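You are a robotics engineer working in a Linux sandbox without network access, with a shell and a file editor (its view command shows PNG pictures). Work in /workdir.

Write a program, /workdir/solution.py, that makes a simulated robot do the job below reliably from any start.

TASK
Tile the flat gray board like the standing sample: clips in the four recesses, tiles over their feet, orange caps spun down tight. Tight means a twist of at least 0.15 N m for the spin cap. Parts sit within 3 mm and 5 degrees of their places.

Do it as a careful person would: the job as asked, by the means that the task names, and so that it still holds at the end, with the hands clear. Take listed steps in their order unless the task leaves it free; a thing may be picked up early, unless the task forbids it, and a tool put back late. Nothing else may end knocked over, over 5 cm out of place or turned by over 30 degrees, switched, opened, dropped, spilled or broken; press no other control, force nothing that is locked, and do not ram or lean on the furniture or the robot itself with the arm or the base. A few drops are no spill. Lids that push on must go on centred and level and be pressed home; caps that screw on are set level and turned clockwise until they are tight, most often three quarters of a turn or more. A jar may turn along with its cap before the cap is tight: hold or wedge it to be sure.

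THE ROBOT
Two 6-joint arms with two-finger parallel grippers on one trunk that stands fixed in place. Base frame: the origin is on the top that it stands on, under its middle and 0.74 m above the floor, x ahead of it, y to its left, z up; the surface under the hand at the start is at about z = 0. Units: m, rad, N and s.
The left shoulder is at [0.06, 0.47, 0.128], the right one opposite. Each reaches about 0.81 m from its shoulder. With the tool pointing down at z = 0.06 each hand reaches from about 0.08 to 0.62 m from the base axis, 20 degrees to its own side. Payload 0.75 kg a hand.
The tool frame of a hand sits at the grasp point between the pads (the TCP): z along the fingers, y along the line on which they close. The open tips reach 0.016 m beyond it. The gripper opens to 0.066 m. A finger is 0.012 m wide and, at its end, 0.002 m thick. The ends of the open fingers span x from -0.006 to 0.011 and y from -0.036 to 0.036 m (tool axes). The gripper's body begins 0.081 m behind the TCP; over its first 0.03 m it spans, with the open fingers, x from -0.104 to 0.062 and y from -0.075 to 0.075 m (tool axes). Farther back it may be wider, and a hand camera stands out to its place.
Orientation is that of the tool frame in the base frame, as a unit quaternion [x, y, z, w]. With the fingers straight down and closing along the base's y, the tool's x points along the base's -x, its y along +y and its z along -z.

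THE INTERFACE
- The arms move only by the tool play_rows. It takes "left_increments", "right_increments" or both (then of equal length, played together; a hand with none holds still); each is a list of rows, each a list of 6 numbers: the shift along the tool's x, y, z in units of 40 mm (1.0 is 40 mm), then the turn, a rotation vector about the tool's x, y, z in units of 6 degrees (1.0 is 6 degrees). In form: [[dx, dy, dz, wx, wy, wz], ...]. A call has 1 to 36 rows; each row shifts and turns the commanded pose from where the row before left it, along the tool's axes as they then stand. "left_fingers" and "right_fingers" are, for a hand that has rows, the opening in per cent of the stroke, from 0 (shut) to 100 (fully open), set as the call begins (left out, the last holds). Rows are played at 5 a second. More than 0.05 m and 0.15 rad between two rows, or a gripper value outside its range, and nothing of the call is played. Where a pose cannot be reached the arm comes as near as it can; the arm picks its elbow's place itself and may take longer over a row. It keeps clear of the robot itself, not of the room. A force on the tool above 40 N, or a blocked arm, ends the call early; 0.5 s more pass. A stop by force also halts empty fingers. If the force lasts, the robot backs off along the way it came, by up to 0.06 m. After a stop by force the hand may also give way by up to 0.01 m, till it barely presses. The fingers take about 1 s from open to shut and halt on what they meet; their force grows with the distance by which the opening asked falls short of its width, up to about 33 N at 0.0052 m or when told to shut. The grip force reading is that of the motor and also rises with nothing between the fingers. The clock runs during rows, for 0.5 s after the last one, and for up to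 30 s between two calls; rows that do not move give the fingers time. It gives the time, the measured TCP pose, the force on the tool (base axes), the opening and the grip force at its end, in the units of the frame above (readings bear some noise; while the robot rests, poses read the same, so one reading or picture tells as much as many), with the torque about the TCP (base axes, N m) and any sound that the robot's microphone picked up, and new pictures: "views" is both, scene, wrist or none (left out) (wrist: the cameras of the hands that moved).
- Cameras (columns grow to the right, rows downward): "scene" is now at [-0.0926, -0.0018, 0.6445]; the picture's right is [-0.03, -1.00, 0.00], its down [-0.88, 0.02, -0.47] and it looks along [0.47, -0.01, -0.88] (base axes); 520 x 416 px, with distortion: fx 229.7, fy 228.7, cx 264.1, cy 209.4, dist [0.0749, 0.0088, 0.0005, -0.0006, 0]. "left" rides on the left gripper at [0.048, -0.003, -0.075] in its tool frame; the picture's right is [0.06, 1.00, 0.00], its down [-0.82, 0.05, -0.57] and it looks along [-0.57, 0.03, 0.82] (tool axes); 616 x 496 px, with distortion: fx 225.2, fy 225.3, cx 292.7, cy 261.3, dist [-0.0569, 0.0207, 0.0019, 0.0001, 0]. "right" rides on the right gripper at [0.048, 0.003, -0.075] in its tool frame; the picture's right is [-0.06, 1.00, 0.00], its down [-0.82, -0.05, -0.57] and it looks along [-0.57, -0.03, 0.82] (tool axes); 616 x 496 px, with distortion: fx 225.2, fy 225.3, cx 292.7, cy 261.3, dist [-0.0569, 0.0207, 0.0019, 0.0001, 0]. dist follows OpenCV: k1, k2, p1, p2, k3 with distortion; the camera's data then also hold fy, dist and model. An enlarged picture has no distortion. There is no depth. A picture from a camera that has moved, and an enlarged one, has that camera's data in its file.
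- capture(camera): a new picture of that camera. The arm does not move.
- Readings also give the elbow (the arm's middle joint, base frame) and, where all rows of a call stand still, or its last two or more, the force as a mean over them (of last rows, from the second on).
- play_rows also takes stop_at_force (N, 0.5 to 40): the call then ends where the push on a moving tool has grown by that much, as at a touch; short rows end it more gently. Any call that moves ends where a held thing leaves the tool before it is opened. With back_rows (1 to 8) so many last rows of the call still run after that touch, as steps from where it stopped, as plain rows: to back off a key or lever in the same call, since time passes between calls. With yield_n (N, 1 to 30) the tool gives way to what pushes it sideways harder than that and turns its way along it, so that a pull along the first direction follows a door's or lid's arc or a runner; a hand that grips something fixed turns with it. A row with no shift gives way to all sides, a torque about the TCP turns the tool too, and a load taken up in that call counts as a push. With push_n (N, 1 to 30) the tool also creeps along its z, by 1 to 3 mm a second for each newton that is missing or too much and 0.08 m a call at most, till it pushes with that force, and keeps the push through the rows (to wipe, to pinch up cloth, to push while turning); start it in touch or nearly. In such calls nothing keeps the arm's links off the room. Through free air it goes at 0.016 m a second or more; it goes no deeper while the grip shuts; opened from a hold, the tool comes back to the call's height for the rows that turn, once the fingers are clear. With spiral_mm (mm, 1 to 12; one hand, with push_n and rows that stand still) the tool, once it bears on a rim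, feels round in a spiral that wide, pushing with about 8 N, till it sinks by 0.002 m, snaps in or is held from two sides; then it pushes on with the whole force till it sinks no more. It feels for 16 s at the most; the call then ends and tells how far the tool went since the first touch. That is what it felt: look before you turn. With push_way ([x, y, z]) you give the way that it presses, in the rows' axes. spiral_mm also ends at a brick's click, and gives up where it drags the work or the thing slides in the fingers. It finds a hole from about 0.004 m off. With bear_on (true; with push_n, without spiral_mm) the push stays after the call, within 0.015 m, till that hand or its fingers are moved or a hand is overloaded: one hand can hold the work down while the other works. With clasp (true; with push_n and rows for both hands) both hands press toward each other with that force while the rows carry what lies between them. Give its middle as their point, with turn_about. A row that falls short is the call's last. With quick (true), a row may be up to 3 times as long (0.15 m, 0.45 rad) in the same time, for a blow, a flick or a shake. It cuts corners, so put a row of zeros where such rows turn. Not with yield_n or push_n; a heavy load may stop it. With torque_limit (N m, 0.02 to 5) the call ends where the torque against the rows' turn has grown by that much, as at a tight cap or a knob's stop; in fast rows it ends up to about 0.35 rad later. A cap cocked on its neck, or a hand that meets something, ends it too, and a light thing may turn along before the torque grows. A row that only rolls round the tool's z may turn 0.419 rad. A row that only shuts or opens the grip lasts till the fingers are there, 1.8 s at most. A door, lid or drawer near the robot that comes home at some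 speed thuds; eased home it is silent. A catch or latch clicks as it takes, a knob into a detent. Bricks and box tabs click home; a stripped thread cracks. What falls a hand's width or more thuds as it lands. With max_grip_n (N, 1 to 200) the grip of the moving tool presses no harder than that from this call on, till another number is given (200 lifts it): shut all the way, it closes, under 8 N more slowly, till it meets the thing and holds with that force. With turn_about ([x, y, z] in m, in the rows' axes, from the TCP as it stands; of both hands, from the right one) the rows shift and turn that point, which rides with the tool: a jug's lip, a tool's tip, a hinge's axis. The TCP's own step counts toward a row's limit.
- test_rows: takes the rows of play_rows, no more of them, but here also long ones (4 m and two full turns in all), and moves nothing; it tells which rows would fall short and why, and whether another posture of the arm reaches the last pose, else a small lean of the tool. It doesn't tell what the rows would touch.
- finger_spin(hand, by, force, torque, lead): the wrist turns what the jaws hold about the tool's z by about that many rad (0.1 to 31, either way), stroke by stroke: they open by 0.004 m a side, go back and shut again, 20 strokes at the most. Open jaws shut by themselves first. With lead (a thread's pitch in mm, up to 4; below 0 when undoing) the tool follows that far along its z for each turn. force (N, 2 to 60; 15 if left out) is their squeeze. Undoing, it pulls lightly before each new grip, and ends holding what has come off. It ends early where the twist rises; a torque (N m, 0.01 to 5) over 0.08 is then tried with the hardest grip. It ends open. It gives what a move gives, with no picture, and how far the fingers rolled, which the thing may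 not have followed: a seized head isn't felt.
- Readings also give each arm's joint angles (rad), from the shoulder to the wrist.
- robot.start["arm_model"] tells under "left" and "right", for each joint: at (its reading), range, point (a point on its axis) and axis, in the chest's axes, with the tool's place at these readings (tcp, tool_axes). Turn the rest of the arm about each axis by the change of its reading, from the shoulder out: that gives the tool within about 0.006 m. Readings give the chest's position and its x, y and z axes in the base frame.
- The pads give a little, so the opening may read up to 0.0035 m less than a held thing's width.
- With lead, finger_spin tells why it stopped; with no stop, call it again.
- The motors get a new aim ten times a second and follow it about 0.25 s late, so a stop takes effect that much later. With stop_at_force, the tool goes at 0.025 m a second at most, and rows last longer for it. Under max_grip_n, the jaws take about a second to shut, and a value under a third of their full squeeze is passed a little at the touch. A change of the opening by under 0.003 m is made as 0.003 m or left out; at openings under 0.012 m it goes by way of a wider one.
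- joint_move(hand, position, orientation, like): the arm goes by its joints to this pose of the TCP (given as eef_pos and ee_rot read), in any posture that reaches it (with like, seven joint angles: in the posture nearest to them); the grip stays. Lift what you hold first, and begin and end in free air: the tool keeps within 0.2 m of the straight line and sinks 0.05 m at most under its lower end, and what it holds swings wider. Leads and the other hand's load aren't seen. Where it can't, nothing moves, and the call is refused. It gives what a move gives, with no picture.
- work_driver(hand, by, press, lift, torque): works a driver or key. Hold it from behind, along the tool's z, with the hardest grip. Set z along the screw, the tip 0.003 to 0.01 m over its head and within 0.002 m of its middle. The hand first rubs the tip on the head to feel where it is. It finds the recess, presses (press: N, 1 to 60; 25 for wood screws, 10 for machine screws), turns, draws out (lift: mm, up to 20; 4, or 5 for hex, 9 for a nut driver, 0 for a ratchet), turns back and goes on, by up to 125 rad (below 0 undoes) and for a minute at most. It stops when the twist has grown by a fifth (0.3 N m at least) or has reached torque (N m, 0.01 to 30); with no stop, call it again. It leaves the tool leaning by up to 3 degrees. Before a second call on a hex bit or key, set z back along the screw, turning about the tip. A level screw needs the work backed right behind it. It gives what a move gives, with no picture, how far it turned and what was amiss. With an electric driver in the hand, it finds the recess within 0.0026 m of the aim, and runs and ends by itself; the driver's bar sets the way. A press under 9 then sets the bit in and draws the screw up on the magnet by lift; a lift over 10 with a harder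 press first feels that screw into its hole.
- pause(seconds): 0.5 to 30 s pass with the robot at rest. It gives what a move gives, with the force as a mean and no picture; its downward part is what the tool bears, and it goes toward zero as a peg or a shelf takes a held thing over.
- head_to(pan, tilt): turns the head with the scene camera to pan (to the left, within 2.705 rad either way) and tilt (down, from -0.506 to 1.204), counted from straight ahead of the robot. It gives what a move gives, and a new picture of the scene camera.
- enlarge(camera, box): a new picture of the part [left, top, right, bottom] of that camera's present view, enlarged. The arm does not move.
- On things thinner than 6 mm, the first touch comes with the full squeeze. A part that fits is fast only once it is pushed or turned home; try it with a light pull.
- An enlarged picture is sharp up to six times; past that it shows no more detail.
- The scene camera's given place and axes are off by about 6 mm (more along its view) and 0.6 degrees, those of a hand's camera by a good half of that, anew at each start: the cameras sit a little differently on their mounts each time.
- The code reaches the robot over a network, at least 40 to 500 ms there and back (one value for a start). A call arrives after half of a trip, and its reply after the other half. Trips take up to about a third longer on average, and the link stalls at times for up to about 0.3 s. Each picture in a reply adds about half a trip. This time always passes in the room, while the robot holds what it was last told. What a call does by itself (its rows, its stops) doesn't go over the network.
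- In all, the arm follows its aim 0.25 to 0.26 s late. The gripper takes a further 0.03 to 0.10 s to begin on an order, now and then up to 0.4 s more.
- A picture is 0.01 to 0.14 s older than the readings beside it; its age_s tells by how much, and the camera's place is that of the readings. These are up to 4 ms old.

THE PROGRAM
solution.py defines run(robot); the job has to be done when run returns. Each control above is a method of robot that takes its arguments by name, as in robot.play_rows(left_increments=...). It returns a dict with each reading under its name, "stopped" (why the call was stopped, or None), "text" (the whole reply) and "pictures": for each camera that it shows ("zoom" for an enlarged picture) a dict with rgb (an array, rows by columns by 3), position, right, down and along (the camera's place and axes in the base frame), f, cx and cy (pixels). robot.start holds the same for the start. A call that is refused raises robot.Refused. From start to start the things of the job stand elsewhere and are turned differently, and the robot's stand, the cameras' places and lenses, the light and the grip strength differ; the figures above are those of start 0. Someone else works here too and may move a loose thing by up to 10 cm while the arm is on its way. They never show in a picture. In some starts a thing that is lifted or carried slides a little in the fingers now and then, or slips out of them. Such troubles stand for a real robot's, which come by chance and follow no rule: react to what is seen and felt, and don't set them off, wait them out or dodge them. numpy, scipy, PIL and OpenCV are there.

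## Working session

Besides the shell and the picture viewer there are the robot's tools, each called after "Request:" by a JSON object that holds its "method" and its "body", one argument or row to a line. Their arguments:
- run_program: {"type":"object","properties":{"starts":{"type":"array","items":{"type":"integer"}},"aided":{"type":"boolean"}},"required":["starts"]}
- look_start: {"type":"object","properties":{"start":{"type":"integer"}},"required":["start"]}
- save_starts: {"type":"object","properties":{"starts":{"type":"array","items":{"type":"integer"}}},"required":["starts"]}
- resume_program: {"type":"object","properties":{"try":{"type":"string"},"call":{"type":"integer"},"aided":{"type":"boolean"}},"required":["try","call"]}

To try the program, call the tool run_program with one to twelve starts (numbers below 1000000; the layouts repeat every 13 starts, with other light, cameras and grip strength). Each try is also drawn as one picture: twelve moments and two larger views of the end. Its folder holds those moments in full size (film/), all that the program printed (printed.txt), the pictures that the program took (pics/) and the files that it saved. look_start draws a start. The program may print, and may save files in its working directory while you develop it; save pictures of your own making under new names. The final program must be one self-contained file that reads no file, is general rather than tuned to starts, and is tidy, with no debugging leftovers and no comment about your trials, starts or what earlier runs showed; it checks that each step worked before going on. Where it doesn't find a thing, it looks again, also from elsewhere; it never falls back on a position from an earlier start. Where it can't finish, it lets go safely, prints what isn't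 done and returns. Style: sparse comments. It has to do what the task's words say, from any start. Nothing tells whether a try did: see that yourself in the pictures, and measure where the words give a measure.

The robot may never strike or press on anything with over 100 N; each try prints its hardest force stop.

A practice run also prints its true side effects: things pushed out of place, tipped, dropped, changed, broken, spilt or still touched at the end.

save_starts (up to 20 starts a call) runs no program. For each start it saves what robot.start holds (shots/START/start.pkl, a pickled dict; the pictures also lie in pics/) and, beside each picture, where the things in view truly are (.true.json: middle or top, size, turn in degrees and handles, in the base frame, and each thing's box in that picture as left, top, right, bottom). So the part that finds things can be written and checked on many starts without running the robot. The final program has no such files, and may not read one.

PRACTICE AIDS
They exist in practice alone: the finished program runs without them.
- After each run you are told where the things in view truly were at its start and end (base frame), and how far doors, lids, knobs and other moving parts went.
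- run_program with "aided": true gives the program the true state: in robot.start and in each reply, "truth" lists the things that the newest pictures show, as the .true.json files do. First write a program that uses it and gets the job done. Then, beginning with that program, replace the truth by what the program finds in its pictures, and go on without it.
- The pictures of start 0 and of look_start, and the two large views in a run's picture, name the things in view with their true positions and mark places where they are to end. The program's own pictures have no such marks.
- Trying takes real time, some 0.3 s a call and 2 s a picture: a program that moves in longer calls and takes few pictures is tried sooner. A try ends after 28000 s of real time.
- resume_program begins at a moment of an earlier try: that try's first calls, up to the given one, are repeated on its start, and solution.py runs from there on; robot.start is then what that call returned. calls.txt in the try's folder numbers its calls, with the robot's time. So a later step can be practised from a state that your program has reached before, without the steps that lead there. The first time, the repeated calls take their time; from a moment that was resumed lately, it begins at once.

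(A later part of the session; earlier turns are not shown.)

```bash
cd /workdir && cat dev/p1.py dev/p2.py
```

```text
"""Tiles the board like the sample: clips, then tiles, then caps.

Places are kept in the board's frame: origin on the bench under the board's middle,
x away from the robot, y to its left. Units are m and rad.
"""
import collections
import contextlib
import copy
import itertools

import cv2
import numpy as np
from scipy.optimize import least_squares
from scipy.spatial.transform import Rotation

MM, DEG = 0.001, np.pi / 180
SIDE = {'left': 1, 'right': -1}


class Trouble(Exception):
    """A step did not work out."""


# ---------------------------------------------------------------- geometry

def rot(v):
    return cv2.Rodrigues(np.array(v, float))[0]


def rz(a):
    return rot([0, 0, a])


def ry(a):
    return rot([0, a, 0])


def rotvec(R):
    return Rotation.from_matrix(R).as_rotvec()


def pose(R=np.eye(3), p=(0, 0, 0)):
    T = np.eye(4)
    T[:3, :3], T[:3, 3] = R, p
    return T


def shift(x=0, y=0, z=0):
    return pose(p=(x, y, z))


def up(T, height):
    return shift(z=height) @ T


def flat(x, y, z, yaw=0):
    return pose(rz(yaw), (x, y, z))


def nudge(v):
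    return pose(rot(v[3:6]), v[:3])


def unnudge(T):
    return np.r_[T[:3, 3], rotvec(T[:3, :3])]


def inv(T):
    return pose(T[:3, :3].T, -T[:3, :3].T @ T[:3, 3])


def apply(T, P):
    return np.asarray(P) @ T[:3, :3].T + T[:3, 3]


def yaw_of(T):
    return np.arctan2(-T[0, 1], T[1, 1])


def tilt_of(T):
    return np.arccos(np.clip(T[2, 2], -1, 1))


def lying(T, z):
    return flat(*T[:2, 3], z, yaw_of(T))


def wrap(a, period=2 * np.pi):
    return (a + period / 2) % period - period / 2


def apart(A, B):
    return np.linalg.norm(A[:2, 3] - B[:2, 3])


def box(x0, x1, y0, y1, z0, z1):
    return np.array(list(itertools.product((x0, x1), (y0, y1), (z0, z1))), float)


def ring(radius, z, n=24):
    a = np.arange(n) * 2 * np.pi / n
    return np.column_stack([radius * np.cos(a), radius * np.sin(a), np.full(n, z)])


DOWN = pose(np.diag([-1.0, 1, -1]))


# ---------------------------------------------------------------- the parts

BOARD_TOP, RAIL_TOP, RECESS_DEPTH = 16 * MM, 21 * MM, 3 * MM
JOINT_X, CLIP_Y, ROW_PITCH, HALF_Y = 31 * MM, 70 * MM, 62 * MM, 61 * MM
TILE_W, TILE_H, CLIP_H, CAP_H = 58 * MM, 10 * MM, 43 * MM, 26 * MM
TILE_LENGTH = {'white': 0.24, 'grey': 0.24, 'red': 0.118, 'yellow': 0.118, 'green': 0.118}
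STOCK = {'clip': 4, 'cap': 4, 'white': 2, 'grey': 1, 'red': 1, 'yellow': 1, 'green': 1}
RECESSES = [(x * JOINT_X, y * CLIP_Y) for x in (1, -1) for y in (1, -1)]
BOARD_COLOUR = np.array([1.0, 0.9, 0.77])
TINTS = {'clip': (220, 28, 0.32), 'cap': (20, 11, 0.66), 'red': (-3, 13, 0.5), 'yellow': (50, 15, 0.55),
         'green': (135, 35, 0.3)}  # hue, its range either way, least saturation


def solids(kind):
    """Corner points of a part's convex pieces. A tile's length and a stem's width run along y."""
    if kind == 'clip':
        return [box(-18, 18, -12, 12, 0, 3) * MM, box(-1, 1, -5, 5, 3, 42.7) * MM]
    if kind == 'cap':
        return [np.vstack([ring(18, 0), ring(18, 1.5), ring(13, 8)]) * MM,
                np.vstack([ring(13.5, 8), ring(13.5, 26)]) * MM]
    half = TILE_LENGTH[kind] / 2
    return [box(-TILE_W / 2, TILE_W / 2, -half, half, 0, TILE_H)]


def corners(kind, T=np.eye(4)):
    return apply(T, np.vstack(solids(kind)))


def coloured(kind):
    """The pieces that show a part's colour: of a tile, its top alone."""
    return [s[s[:, 2] > 0] if kind in TILE_LENGTH else s for s in solids(kind)]


def attitudes(kind):
    """Ways in which a fallen part may lie, about the middle of its outline."""
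    if kind in TILE_LENGTH:
        ways = [rot([a * DEG, b * DEG, 0]) for a in (0, 12, -12, 25, -25) for b in (0, 20, -20)]
    else:
        tips = [(100, 0), (180, 0)] if kind == 'cap' else itertools.product((50, 105, 150), (0, 45, 90, 135))
        ways = [rz(yaw * DEG) @ rot([tilt * DEG, 0, 0]) @ rz(spin * DEG)
                for tilt, spin in [(0, 0), *tips] for yaw in range(0, 360, 20)]
    return [pose(R) @ shift(z=-10 * MM) for R in ways]


def finger_solids(width):
    """What the fingers hide from their own camera, in the tool's frame."""
    def cut(side, z, back, front, inner, outer):
        return box(back, front, side * (500 * width + inner), side * (500 * width + outer), z, z)
    return [np.vstack([cut(s, 14.8, -1.2, 8.7, -0.3, 1.9), cut(s, -43, -23, 17, 4, 42)]) * MM for s in (1, -1)]


# ---------------------------------------------------------------- pictures

def ramp(v, low, high):
    return np.clip((v - low) / (high - low), 0, 1)


class View:
    """A picture, and the pose T of the camera that took it."""

    def __init__(self, picture, gains=1.0):
        self.rgb = cv2.GaussianBlur((picture['rgb'] * np.float32(gains)).astype(np.float32), (0, 0), 0.7)
        self.size = np.array(self.rgb.shape[1::-1])
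        self.f = np.array([picture['f'], picture.get('fy') or picture['f']], float)
        self.centre = np.array([picture['cx'], picture['cy']]) - 0.5
        self.dist = np.zeros(5) if picture.get('dist') is None else np.array(picture['dist'], float)
        u, _, vt = np.linalg.svd(np.column_stack([picture[k] for k in ('right', 'down', 'along')]))
        self.T = pose(u @ vt, picture['position'])
        self.pale = self.rgb.min(2)
        self.chroma = self.rgb.max(2) - self.pale
        self.hidden = np.zeros(self.rgb.shape[:2], np.uint8)
        self.scores = {}

    def project(self, P):
        C = apply(inv(self.T), P)
        x, y = (np.clip(C[..., i] / np.maximum(C[..., 2], 1e-3), -4, 4) for i in (0, 1))
        k1, k2, p1, p2, k3 = self.dist
        r = x * x + y * y
        g = 1 + r * (k1 + r * (k2 + r * k3))
        return np.stack([x * g + 2 * p1 * x * y + p2 * (r + 2 * x * x),
                         y * g + 2 * p2 * x * y + p1 * (r + 2 * y * y)], -1) * self.f + self.centre

    def draw(self, hulls, margin=0):
        mask = np.zeros_like(self.hidden)
        for P in hulls:
            if apply(inv(self.T), P)[:, 2].min() > 0.005:
                i, j = np.triu_indices(len(P), 1) if len(P) <= 16 else ([], [])
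                uv = np.clip(self.project(np.vstack([P, (P[i] + P[j]) / 2])), -2e3, 2e3)
                cv2.fillConvexPoly(mask, cv2.convexHull(np.round(uv * 8).astype(np.int32)), 1, shift=3)
        return cv2.dilate(mask, np.ones((2 * margin + 1,) * 2, np.uint8))

    def without(self, hulls, margin=3):
        """A copy in which whatever these solids cover counts as hidden."""
        other = copy.copy(self)
        other.hidden = self.hidden | self.draw(hulls, margin)
        return other

    def moved(self, T):
        other = copy.copy(self)
        other.T = T
        return other

    def shows(self, uv, border=4):
        col, row = np.moveaxis(np.clip(uv + 0.5, 0, self.size - 1).astype(int), -1, 0)
        return (uv > border).all(-1) & (uv < self.size - 1 - border).all(-1) & (self.hidden[row, col] == 0)

    def colour_at(self, P):
        uv = self.project(P)
        col, row = uv[self.shows(uv)].round().astype(int).T
        return self.rgb[row, col]

    def score(self, kind):
        """How much each pixel looks like this kind of part, from 0 to 1."""
        if kind not in self.scores:
            hue, sat, val = cv2.split(cv2.cvtColor(self.rgb / 255, cv2.COLOR_RGB2HSV))

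            def tint(middle, half, least):
                near = ramp(-abs(wrap(hue - middle, 360)), -half - 2, -half + 2)
                return near * ramp(sat, least - 0.06, least + 0.06) * ramp(val, 0.1, 0.2)
            if kind in ('white', 'grey'):
                bench = np.median(self.pale[val > 0.25]) if (val > 0.25).any() else 0
                level = (self.pale - bench) / max(self.pale.max() - bench, 1)
                self.scores[kind] = (ramp(level, 0.3, 0.6) * ramp(-sat, -0.3, -0.2) if kind == 'white' else
                                     ramp(self.rgb[..., 2] / (self.rgb[..., 0] + 1), 0.88, 0.98)
                                     * ramp(-sat, -0.4, -0.3) * ramp(val, 0.18, 0.26) * ramp(-level, -0.6, -0.4))
            else:
                self.scores[kind] = tint(*TINTS[kind])
        return self.scores[kind]

    def shade(self, kind):
        """An image that brightens from a tile of this kind outward."""
        return {'white': -self.pale, 'grey': self.rgb}.get(kind, -self.chroma)

    def lookup(self, image, P):
        """The image's values at a grid of points, and where they are in sight."""
        uv = self.project(P).astype(np.float32)
        return cv2.remap(image.astype(np.float32), uv, None, cv2.INTER_LINEAR), self.shows(uv, 2)


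# ---------------------------------------------------------------- fitting shapes to edges

def segment(a, b, outward, count, margin=0.1):
    """Marks along an edge: rows of point, direction and outward side."""
    a, b = np.array(a, float), np.array(b, float)
    along = (b - a) / np.linalg.norm(b - a)
    P = a + np.linspace(margin, 1 - margin, count)[:, None] * (b - a)
    return np.hstack([P, np.tile(np.r_[along, outward], (count, 1))])


def rectangle(x, y, z, half_x, half_y, count_x, count_y):
    return [segment((x + s * half_x, y - half_y, z), (x + s * half_x, y + half_y, z), (s, 0, 0), count_y, 0.05)
            for s in (1, -1)] + [
            segment((x - half_x, y + s * half_y, z), (x + half_x, y + s * half_y, z), (0, s, 0), count_x, 0.1)
            for s in (1, -1)]


def circle(radius, z, count):
    out = ring(1, 0, count)
    return np.hstack([ring(radius, z, count), np.cross([0, 0, 1], out), out])


def silhouette(view, T, solid, spacing):
    hull = solid[cv2.convexHull(view.project(apply(T, solid)).astype(np.float32), returnPoints=False)[:, 0]]
    eye, marks = apply(inv(T), view.T[:3, 3]), []
    for a, b in zip(hull, np.roll(hull, -1, 0)):
        out = np.cross(b - a, a - eye)
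        out *= np.sign(out @ (a - solid.mean(0))) / (np.linalg.norm(out) + 1e-12)
        marks.append(segment(a, b, out, max(2, int(np.linalg.norm(b - a) / spacing)), 0.15))
    return np.vstack(marks)


RIMS = np.vstack([m for x, y in RECESSES for m in rectangle(x, y, BOARD_TOP, 19 * MM, 13 * MM, 14, 10)])
STRIPES = np.vstack([
    segment((9 * k + 1.25 * s, a, 16), (9 * k + 1.25 * s, b, 16), (1000 * s, 0, 0), (b - a) // 12)
    for k in range(-12, 13) for s in (1, -1)
    for a, b in ([(-120, -85), (-53, 53), (85, 120)] if 0 < abs(k) < 6 else [(-120, 120)])]) * np.repeat([MM, 1, MM], 3)


def rim_marks(view, T):
    return [(view, RIMS, view.rgb[..., 0])]


def board_marks(view, T):
    P = apply(T, STRIPES[:, :3])
    wide = np.linalg.norm(view.project(P + T[:3, 0] * 2.5 * MM) - view.project(P), axis=1) > 1.8
    return rim_marks(view, T) + [(view, STRIPES[wide], view.rgb[..., 0])]


def finger_marks(width):
    marks = []
    for s in (1, -1):
        def at(x, out, z):
            return np.array([x, s * (500 * width - 0.28 + out), z]) * MM
        marks += [segment(at(-1.2, 0, 14.8), at(8.7, 0, 14.8), (0, -s, 0), 8),
                  segment(at(-1.2, 0, 14.8), at(-10.3, 2.58, -10.2), (0, -s, 0), 14, 0.06),
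                  segment(at(8.7, 2.16, 14.8), at(10.5, 12.58, -1.2), (1, 0, 0), 12)]
    return lambda view, T: [(view, np.vstack(marks), view.rgb.mean(2))]


def clip_marks(view, T, seated=False):
    foot, stem = solids('clip')
    image = view.rgb[..., 0] - view.rgb[..., 2]
    rim = np.vstack(rectangle(0, 0, 3 * MM, 18 * MM, 12 * MM, 14, 10)) if seated else silhouette(view, T, foot, 2 * MM)
    return [(view.without([apply(T, stem)]), rim, image),
            (view.without([apply(T, foot)]), silhouette(view, T, stem, 2 * MM), image)]


def seated_marks(view, T):
    return clip_marks(view, T, True)


def standing_marks(tiles):
    """What is to be seen of a seated clip among these tiles."""
    def marks(view, T):
        (around, rim, image), (above, stem, _) = seated_marks(view, T)
        return [(around.without(tiles), rim, image), (above, stem[stem[:, 2] > 18 * MM], image)]
    return marks


def stem_marks(view, T):
    return [(view, np.vstack(rectangle(0, 0, CLIP_H - 0.2 * MM, MM, 5 * MM, 8, 14)), view.rgb[..., 0] - view.rgb[..., 2])]


def cap_marks(view, T):
    eye = apply(inv(T), view.T[:3, 3])
    flange = circle(18 * MM, 0, 48)
    flange[:, 2] = 1.5 * MM * (flange[:, 6:9] @ eye < 18 * MM)
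    body = apply(T, np.vstack([ring(14, 8), ring(14, 26)]) * MM)
    return [(view, circle(6 * MM, CAP_H, 32), view.rgb[..., 0]), (view.without([body]), flange, view.rgb)]


def tile_marks(kind, crowded):
    """A tile's top edges; close to other things, only edges that lead away from its own colour count."""
    half = TILE_LENGTH[kind] / 2
    rim = np.vstack(rectangle(0, 0, TILE_H, TILE_W / 2 - 0.5 * MM, half - 0.7 * MM, 20, int(half / 1.5 / MM)))
    return lambda view, T: [(view, rim, view.shade(kind) if crowded else view.rgb)]


def marks_of(kind, upright=True):
    if kind in TILE_LENGTH:
        return tile_marks(kind, not upright)
    if kind == 'cap' and not upright:
        return lambda view, T: [(view.without([apply(T, b)]), silhouette(view, T, a, 3 * MM), -255 * view.score(kind))
                                for a, b in itertools.permutations(solids(kind))]
    return {'clip': clip_marks, 'cap': cap_marks}[kind]


def end_marks(kind, far_marks=0):
    """A tile's ends and, if asked for, its far edge; the near one has a bright bevel."""
    *sides, a, b = rectangle(0, 0, TILE_H, TILE_W / 2 - 0.5 * MM, TILE_LENGTH[kind] / 2 - 0.5 * MM, 24, far_marks)
    return lambda view, T: [(view, np.vstack([a, b, sides[int(T[0, 0] < 0)]]), view.shade(kind))]


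def find_edges(view, image, T, marks, reach):
    """Looks across each mark for an edge; a one-channel image must brighten outward."""
    P = apply(T, marks[:, :3])
    uv = view.project(P)
    keep = view.shows(uv)
    marks, P, uv = marks[keep], P[keep], uv[keep]
    if not len(P):
        return None
    along = view.project(P + marks[:, 3:6] @ T[:3, :3].T * 1e-4) - uv
    along /= np.linalg.norm(along, axis=1, keepdims=True) + 1e-12
    normal = along[:, ::-1] * [-1, 1]
    outward = view.project(P + marks[:, 6:9] @ T[:3, :3].T * 1e-4) - uv
    normal *= np.sign((normal * outward).sum(1, keepdims=True))
    span = np.clip(reach * view.f[0] / np.maximum(apply(inv(view.T), P)[:, 2], 0.02), 2, 40)[:, None]
    steps = np.arange(-np.ceil(span.max()) - 2, np.ceil(span.max()) + 2.1, 0.5)
    line = uv[:, None] + normal[:, None] * steps[:, None]
    profile = sum(cv2.remap(np.ascontiguousarray(image), (line + along[:, None] * k).astype(np.float32), None,
                            cv2.INTER_LINEAR, borderMode=cv2.BORDER_REPLICATE) for k in (-1, 0, 1)) / 3
    slope, steps = profile[:, 2:] - profile[:, :-2], steps[1:-1]
    if slope.ndim == 3:
        slope = np.sqrt((slope ** 2).mean(2))
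    slope = slope * view.shows(line[:, 1:-1], 1)
    best = (slope * (abs(steps) <= span) * np.exp(-0.5 * (steps / span) ** 2)).argmax(1)
    peak = slope[np.arange(len(P)), best]
    weight = np.maximum(slope - 0.5 * peak[:, None], 0) * (abs(steps - steps[best][:, None]) <= 2)
    offset = (weight * steps).sum(1) / (weight.sum(1) + 1e-9)
    return view, marks, uv + normal * offset[:, None], normal, peak, span[:, 0]


def doubt(move, turn, pivot=(0, 0, 0)):
    """Information matrix of a pose that is unsure by so many mm and degrees about a pivot."""
    A = np.eye(6)
    A[:3, 3:] = np.cross(np.eye(3), pivot)
    sigma = np.r_[np.broadcast_to(move, 3) * MM, np.broadcast_to(turn, 3) * DEG]
    return np.linalg.inv(A @ np.diag(sigma ** 2) @ A.T)


class Fit:
    """Moves a shape from `start` till its marks lie on edges; reaches are in mm."""

    def __init__(self, views, marks, start, prior, reaches, least=2.5):
        self.T, self.share, self.count, self.marks = start, 0.0, 0, []
        for reach in reaches:
            found = [find_edges(v, image, self.T, m, reach * MM)
                     for view in views for v, m, image in marks(view, self.T)]
            found = [f for f in found if f]
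            if not found:
                self.share, self.count = 0.0, 0
                return
            peak, span = (np.concatenate([f[k] for f in found]) for k in (4, 5))
            for _ in range(4):
                miss, J = (np.concatenate(a) for a in zip(*(self.residuals(*f[:4]) for f in found)))
                weight = (peak > least) / (1 + (miss / np.maximum(0.6, span / 4)) ** 2)
                pull = J.T @ (weight * miss) + prior @ unnudge(inv(start) @ self.T)
                self.T = self.T @ nudge(-np.linalg.solve(J.T @ (J * weight[:, None]) + prior, pull))
            self.marks = np.vstack([f[1] for f in found])
            self.good = (peak > least) & (abs(miss) < np.maximum(1.0, span / 2.5))
            self.share, self.count = self.good.mean(), int(self.good.sum())

    def residuals(self, view, marks, target, normal):
        P, C = marks[:, :3], inv(view.T) @ self.T
        Q = apply(C, P)
        g = normal * view.f / Q[:, 2:]
        g = np.column_stack([g, -(g * Q[:, :2]).sum(1) / Q[:, 2]]) @ C[:3, :3]
        return ((view.project(apply(self.T, P)) - target) * normal).sum(1), np.hstack([g, np.cross(P, g)])


# ---------------------------------------------------------------- searching the bench

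class Plan:
    """A grid over the bench on which pictures are compared with outlines."""

    def __init__(self, x0, x1, y0, y1, cell=2 * MM):
        self.cell = cell
        self.X, self.Y = np.meshgrid(np.arange(x0, x1, cell), np.arange(y0, y1, cell), indexing='ij')

    def spread(self, views, image_of, z):
        P = np.stack([self.X, self.Y, np.full_like(self.X, z)], -1)
        layers = [view.lookup(image_of(view), P) for view in views]
        count = sum(seen.astype(np.float32) for _, seen in layers)
        return sum(value * seen for value, seen in layers) / np.maximum(count, 1), np.minimum(count, 1)

    def stencil(self, inside, radius, yaw):
        k = np.arange(-int(radius / self.cell), int(radius / self.cell) + 1) * self.cell
        x, y = np.meshgrid(k, k, indexing='ij')
        mask = inside(x * np.cos(yaw) + y * np.sin(yaw), y * np.cos(yaw) - x * np.sin(yaw)).astype(np.float32)
        return mask / mask.sum()

    def match(self, value, seen, inner, outer, radius, yaws):
        """For each cell the best contrast between two regions round it, and the turn that gives it."""
        best, turn = np.full(value.shape, -np.inf), np.zeros(value.shape)
        for yaw in yaws:
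            means = []
            for region in (inner, outer):
                k = self.stencil(region, radius, yaw)
                total, share = (cv2.filter2D(a.astype(np.float32), -1, k, borderType=cv2.BORDER_CONSTANT)
                                for a in (value * seen, seen))
                means.append(total / np.maximum(share, 0.7))
            contrast = means[0] - means[1]
            turn[contrast > best] = yaw
            best = np.maximum(best, contrast)
        return best, turn

    def peaks(self, score, turn, least, spacing, most):
        score, out = score.copy(), []
        while len(out) < most and score.max() > least:
            i = np.unravel_index(score.argmax(), score.shape)
            out.append(flat(self.X[i], self.Y[i], 0, turn[i]))
            score[np.hypot(self.X - self.X[i], self.Y - self.Y[i]) < spacing] = -np.inf
        return out


def find_board(view, plan, turns, tilts=(0,)):
    """The board's pose by its four dark recesses; the camera may be tilted by any of these degrees."""
    def recess(grow):
        return lambda x, y: (abs(abs(x) - JOINT_X) < 19 * MM + grow) & (abs(abs(y) - CLIP_Y) < 13 * MM + grow)
    starts = []
    for a, b in itertools.product(tilts, repeat=2):
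        tilt = shift(*view.T[:3, 3]) @ pose(rot([a * DEG, b * DEG, 0])) @ shift(*-view.T[:3, 3])
        value, seen = plan.spread([view.moved(tilt @ view.T)], lambda v: v.pale, BOARD_TOP)
        around = cv2.morphologyEx(value, cv2.MORPH_CLOSE, np.ones((int(0.044 / plan.cell) | 1,) * 2, np.uint8))
        dark = ramp(1 - (value + 5) / (around + 5), 0.25, 0.55)
        score, turn = plan.match(dark, seen, recess(0), lambda x, y: recess(9 * MM)(x, y) & ~recess(3 * MM)(x, y),
                                 0.11, np.arange(-turns, turns + 1, 4) * DEG)
        starts += [(score.max() - 0.1 * k, inv(tilt) @ T) for k, T in enumerate(plan.peaks(score, turn, 0.1, 0.02, 3))]
    fits = [Fit([view], rim_marks, T, doubt(15, (3, 3, 8) if len(tilts) > 1 else (1, 1, 10)), (9, 7, 5, 3, 2))
            for _, T in sorted(starts, key=lambda s: -s[0])[:8]]
    return max(fits, key=lambda f: f.count * f.share, default=None)


def overlap(view, kind, T):
    """The share of a part's visible outline that has its colour, and the share that is in sight."""
    whole = view.draw([apply(T, s) for s in coloured(kind)]) > 0
    part = whole & (view.hidden == 0)
    in_frame = np.mean([((uv > 0) & (uv < view.size)).all(1).mean() for uv in
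                        (view.project(apply(T, s)) for s in solids(kind))])
    return (view.score(kind)[part].mean(), in_frame * part.sum() / whole.sum()) if part.any() else (0.0, 0.0)


def resting(move, turn):
    return doubt((move, move, 0.01), (0.01, 0.01, turn))


def disc(low, high):
    return lambda x, y: (np.hypot(x, y) >= low * MM) & (np.hypot(x, y) < high * MM)


def traces(views, kind, plan, z):
    """For each cell at height z, how much of a part's colour stands out there, and at what turn."""
    def tile(grow):
        return lambda x, y: (abs(x) < TILE_W / 2 + grow) & (abs(y) < TILE_LENGTH[kind] / 2 + grow)
    spread = plan.spread(views, lambda v: v.score(kind), z)
    if kind not in TILE_LENGTH:
        return plan.match(*spread, disc(0, 17), disc(34, 40), 0.04, [0])
    return plan.match(*spread, tile(-MM), lambda x, y: tile(9 * MM)(x, y) & ~tile(2 * MM)(x, y),
                      TILE_LENGTH[kind] / 2 + 0.016, np.arange(0, 180, 4) * DEG)


def find_parts(views, kind, plan):
    """Poses of the parts of one kind that stand upright on the bench."""
    if kind in TILE_LENGTH:
        starts = [[T] for T in plan.peaks(*traces(views, kind, plan, TILE_H), 0.4, 0.055, 4)]
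    else:
        layers = ((2, 0, 12), (35, 0, 3)) if kind == 'clip' else ((2, 0, 17), (26, 7, 13))
        score = sum(share * plan.match(*plan.spread(views, lambda v: v.score(kind), height * MM),
                                       disc(low, high), disc(25, 30), 0.03, [0])[0]
                    for share, (height, low, high) in zip((0.7, 0.3), layers))
        yaws = np.arange(0, 180, 30) * DEG if kind == 'clip' else [0]
        starts = [[T @ flat(0, 0, 0, a) for a in yaws] for T in plan.peaks(score, score * 0, 0.25, 0.024, 10)]
    out = []
    for group in starts:
        near = [v for v in views if v.shows(v.project(corners(kind, group[0]))).any()]
        fits = [Fit(near, marks_of(kind), T, resting(10, 30), (6, 4, 2.5, 1.5, 1.5), 4) for T in group]
        best = max(fits, key=lambda f: f.share)
        colour, sight = max((overlap(v, kind, best.T) for v in near), key=lambda o: o[1], default=(0, 0))
        out.append((best.share * colour, best, colour, sight))
    parts = []
    for _, fit, colour, sight in sorted(out, key=lambda o: -o[0]):
        if fit.share > 0.5 and colour > 0.55 and sight > 0.35 and not any(same_spot(kind, fit.T, T) for T in parts):
            parts.append(fit.T)
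    return parts


def find_fallen(views, kind, plan):
    """The pose of a part that may lie any way up and at any height, from views from several sides; or None."""
    scores = [view.score(kind) * (view.hidden == 0) for view in views]
    totals = [score.sum() for score in scores]

    def agreement(T):
        shared = either = 0.0
        for view, score, total in zip(views, scores, totals):
            mask = view.draw([apply(T, s) for s in coloured(kind)]) > view.hidden
            inside = score[mask].sum()
            shared, either = shared + inside, either + mask.sum() + total - inside
        return shared / max(either, 1)
    spots = [up(T, z) for z in np.arange(10, 60, 8) * MM for T in plan.peaks(*traces(views, kind, plan, z), 0.08, 0.02, 1)]
    starts = [max((T @ way for T in spots), key=agreement) for way in attitudes(kind)] if spots else []
    starts = sorted(starts, key=agreement)[::-1]
    few = [T for k, T in enumerate(starts) if sum(S[:3, 2] @ T[:3, 2] > 0.99 for S in starts[:k]) < 3][:12]
    reaches = (15, 12, 8) * (kind in TILE_LENGTH) + (8, 6, 4, 3, 2, 2)
    fits = [Fit(views, marks_of(kind, False), T, doubt(10, 15), reaches, 4) for T in few]
    best = max(fits, key=lambda f: agreement(f.T) * f.share, default=None)
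    colour = best and max(overlap(view, kind, best.T)[0] for view in views)
    if best: [LOG('fallen', kind, best.T[:3, 3] * 1000, 'tilt %.0f share %.2f n %d colour %.2f agree %.2f' % (tilt_of(best.T) / DEG, best.share, best.count, colour, agreement(best.T)), view=v, shape=(kind, best.T)) for v in views]
    if not best or best.share < 0.5 or best.count < 40 or colour < 0.6 or agreement(best.T) < 0.16:
        return None
    return lying(best.T, best.T[2, 3]) if tilt_of(best.T) < (1.5 if kind in TILE_LENGTH else 4) * DEG else best.T


def same_spot(kind, A, B):
    x, y = abs((inv(A) @ B)[:2, 3])
    return x < 0.04 and y < TILE_LENGTH[kind] * 0.8 if kind in TILE_LENGTH else np.hypot(x, y) < 0.026
```

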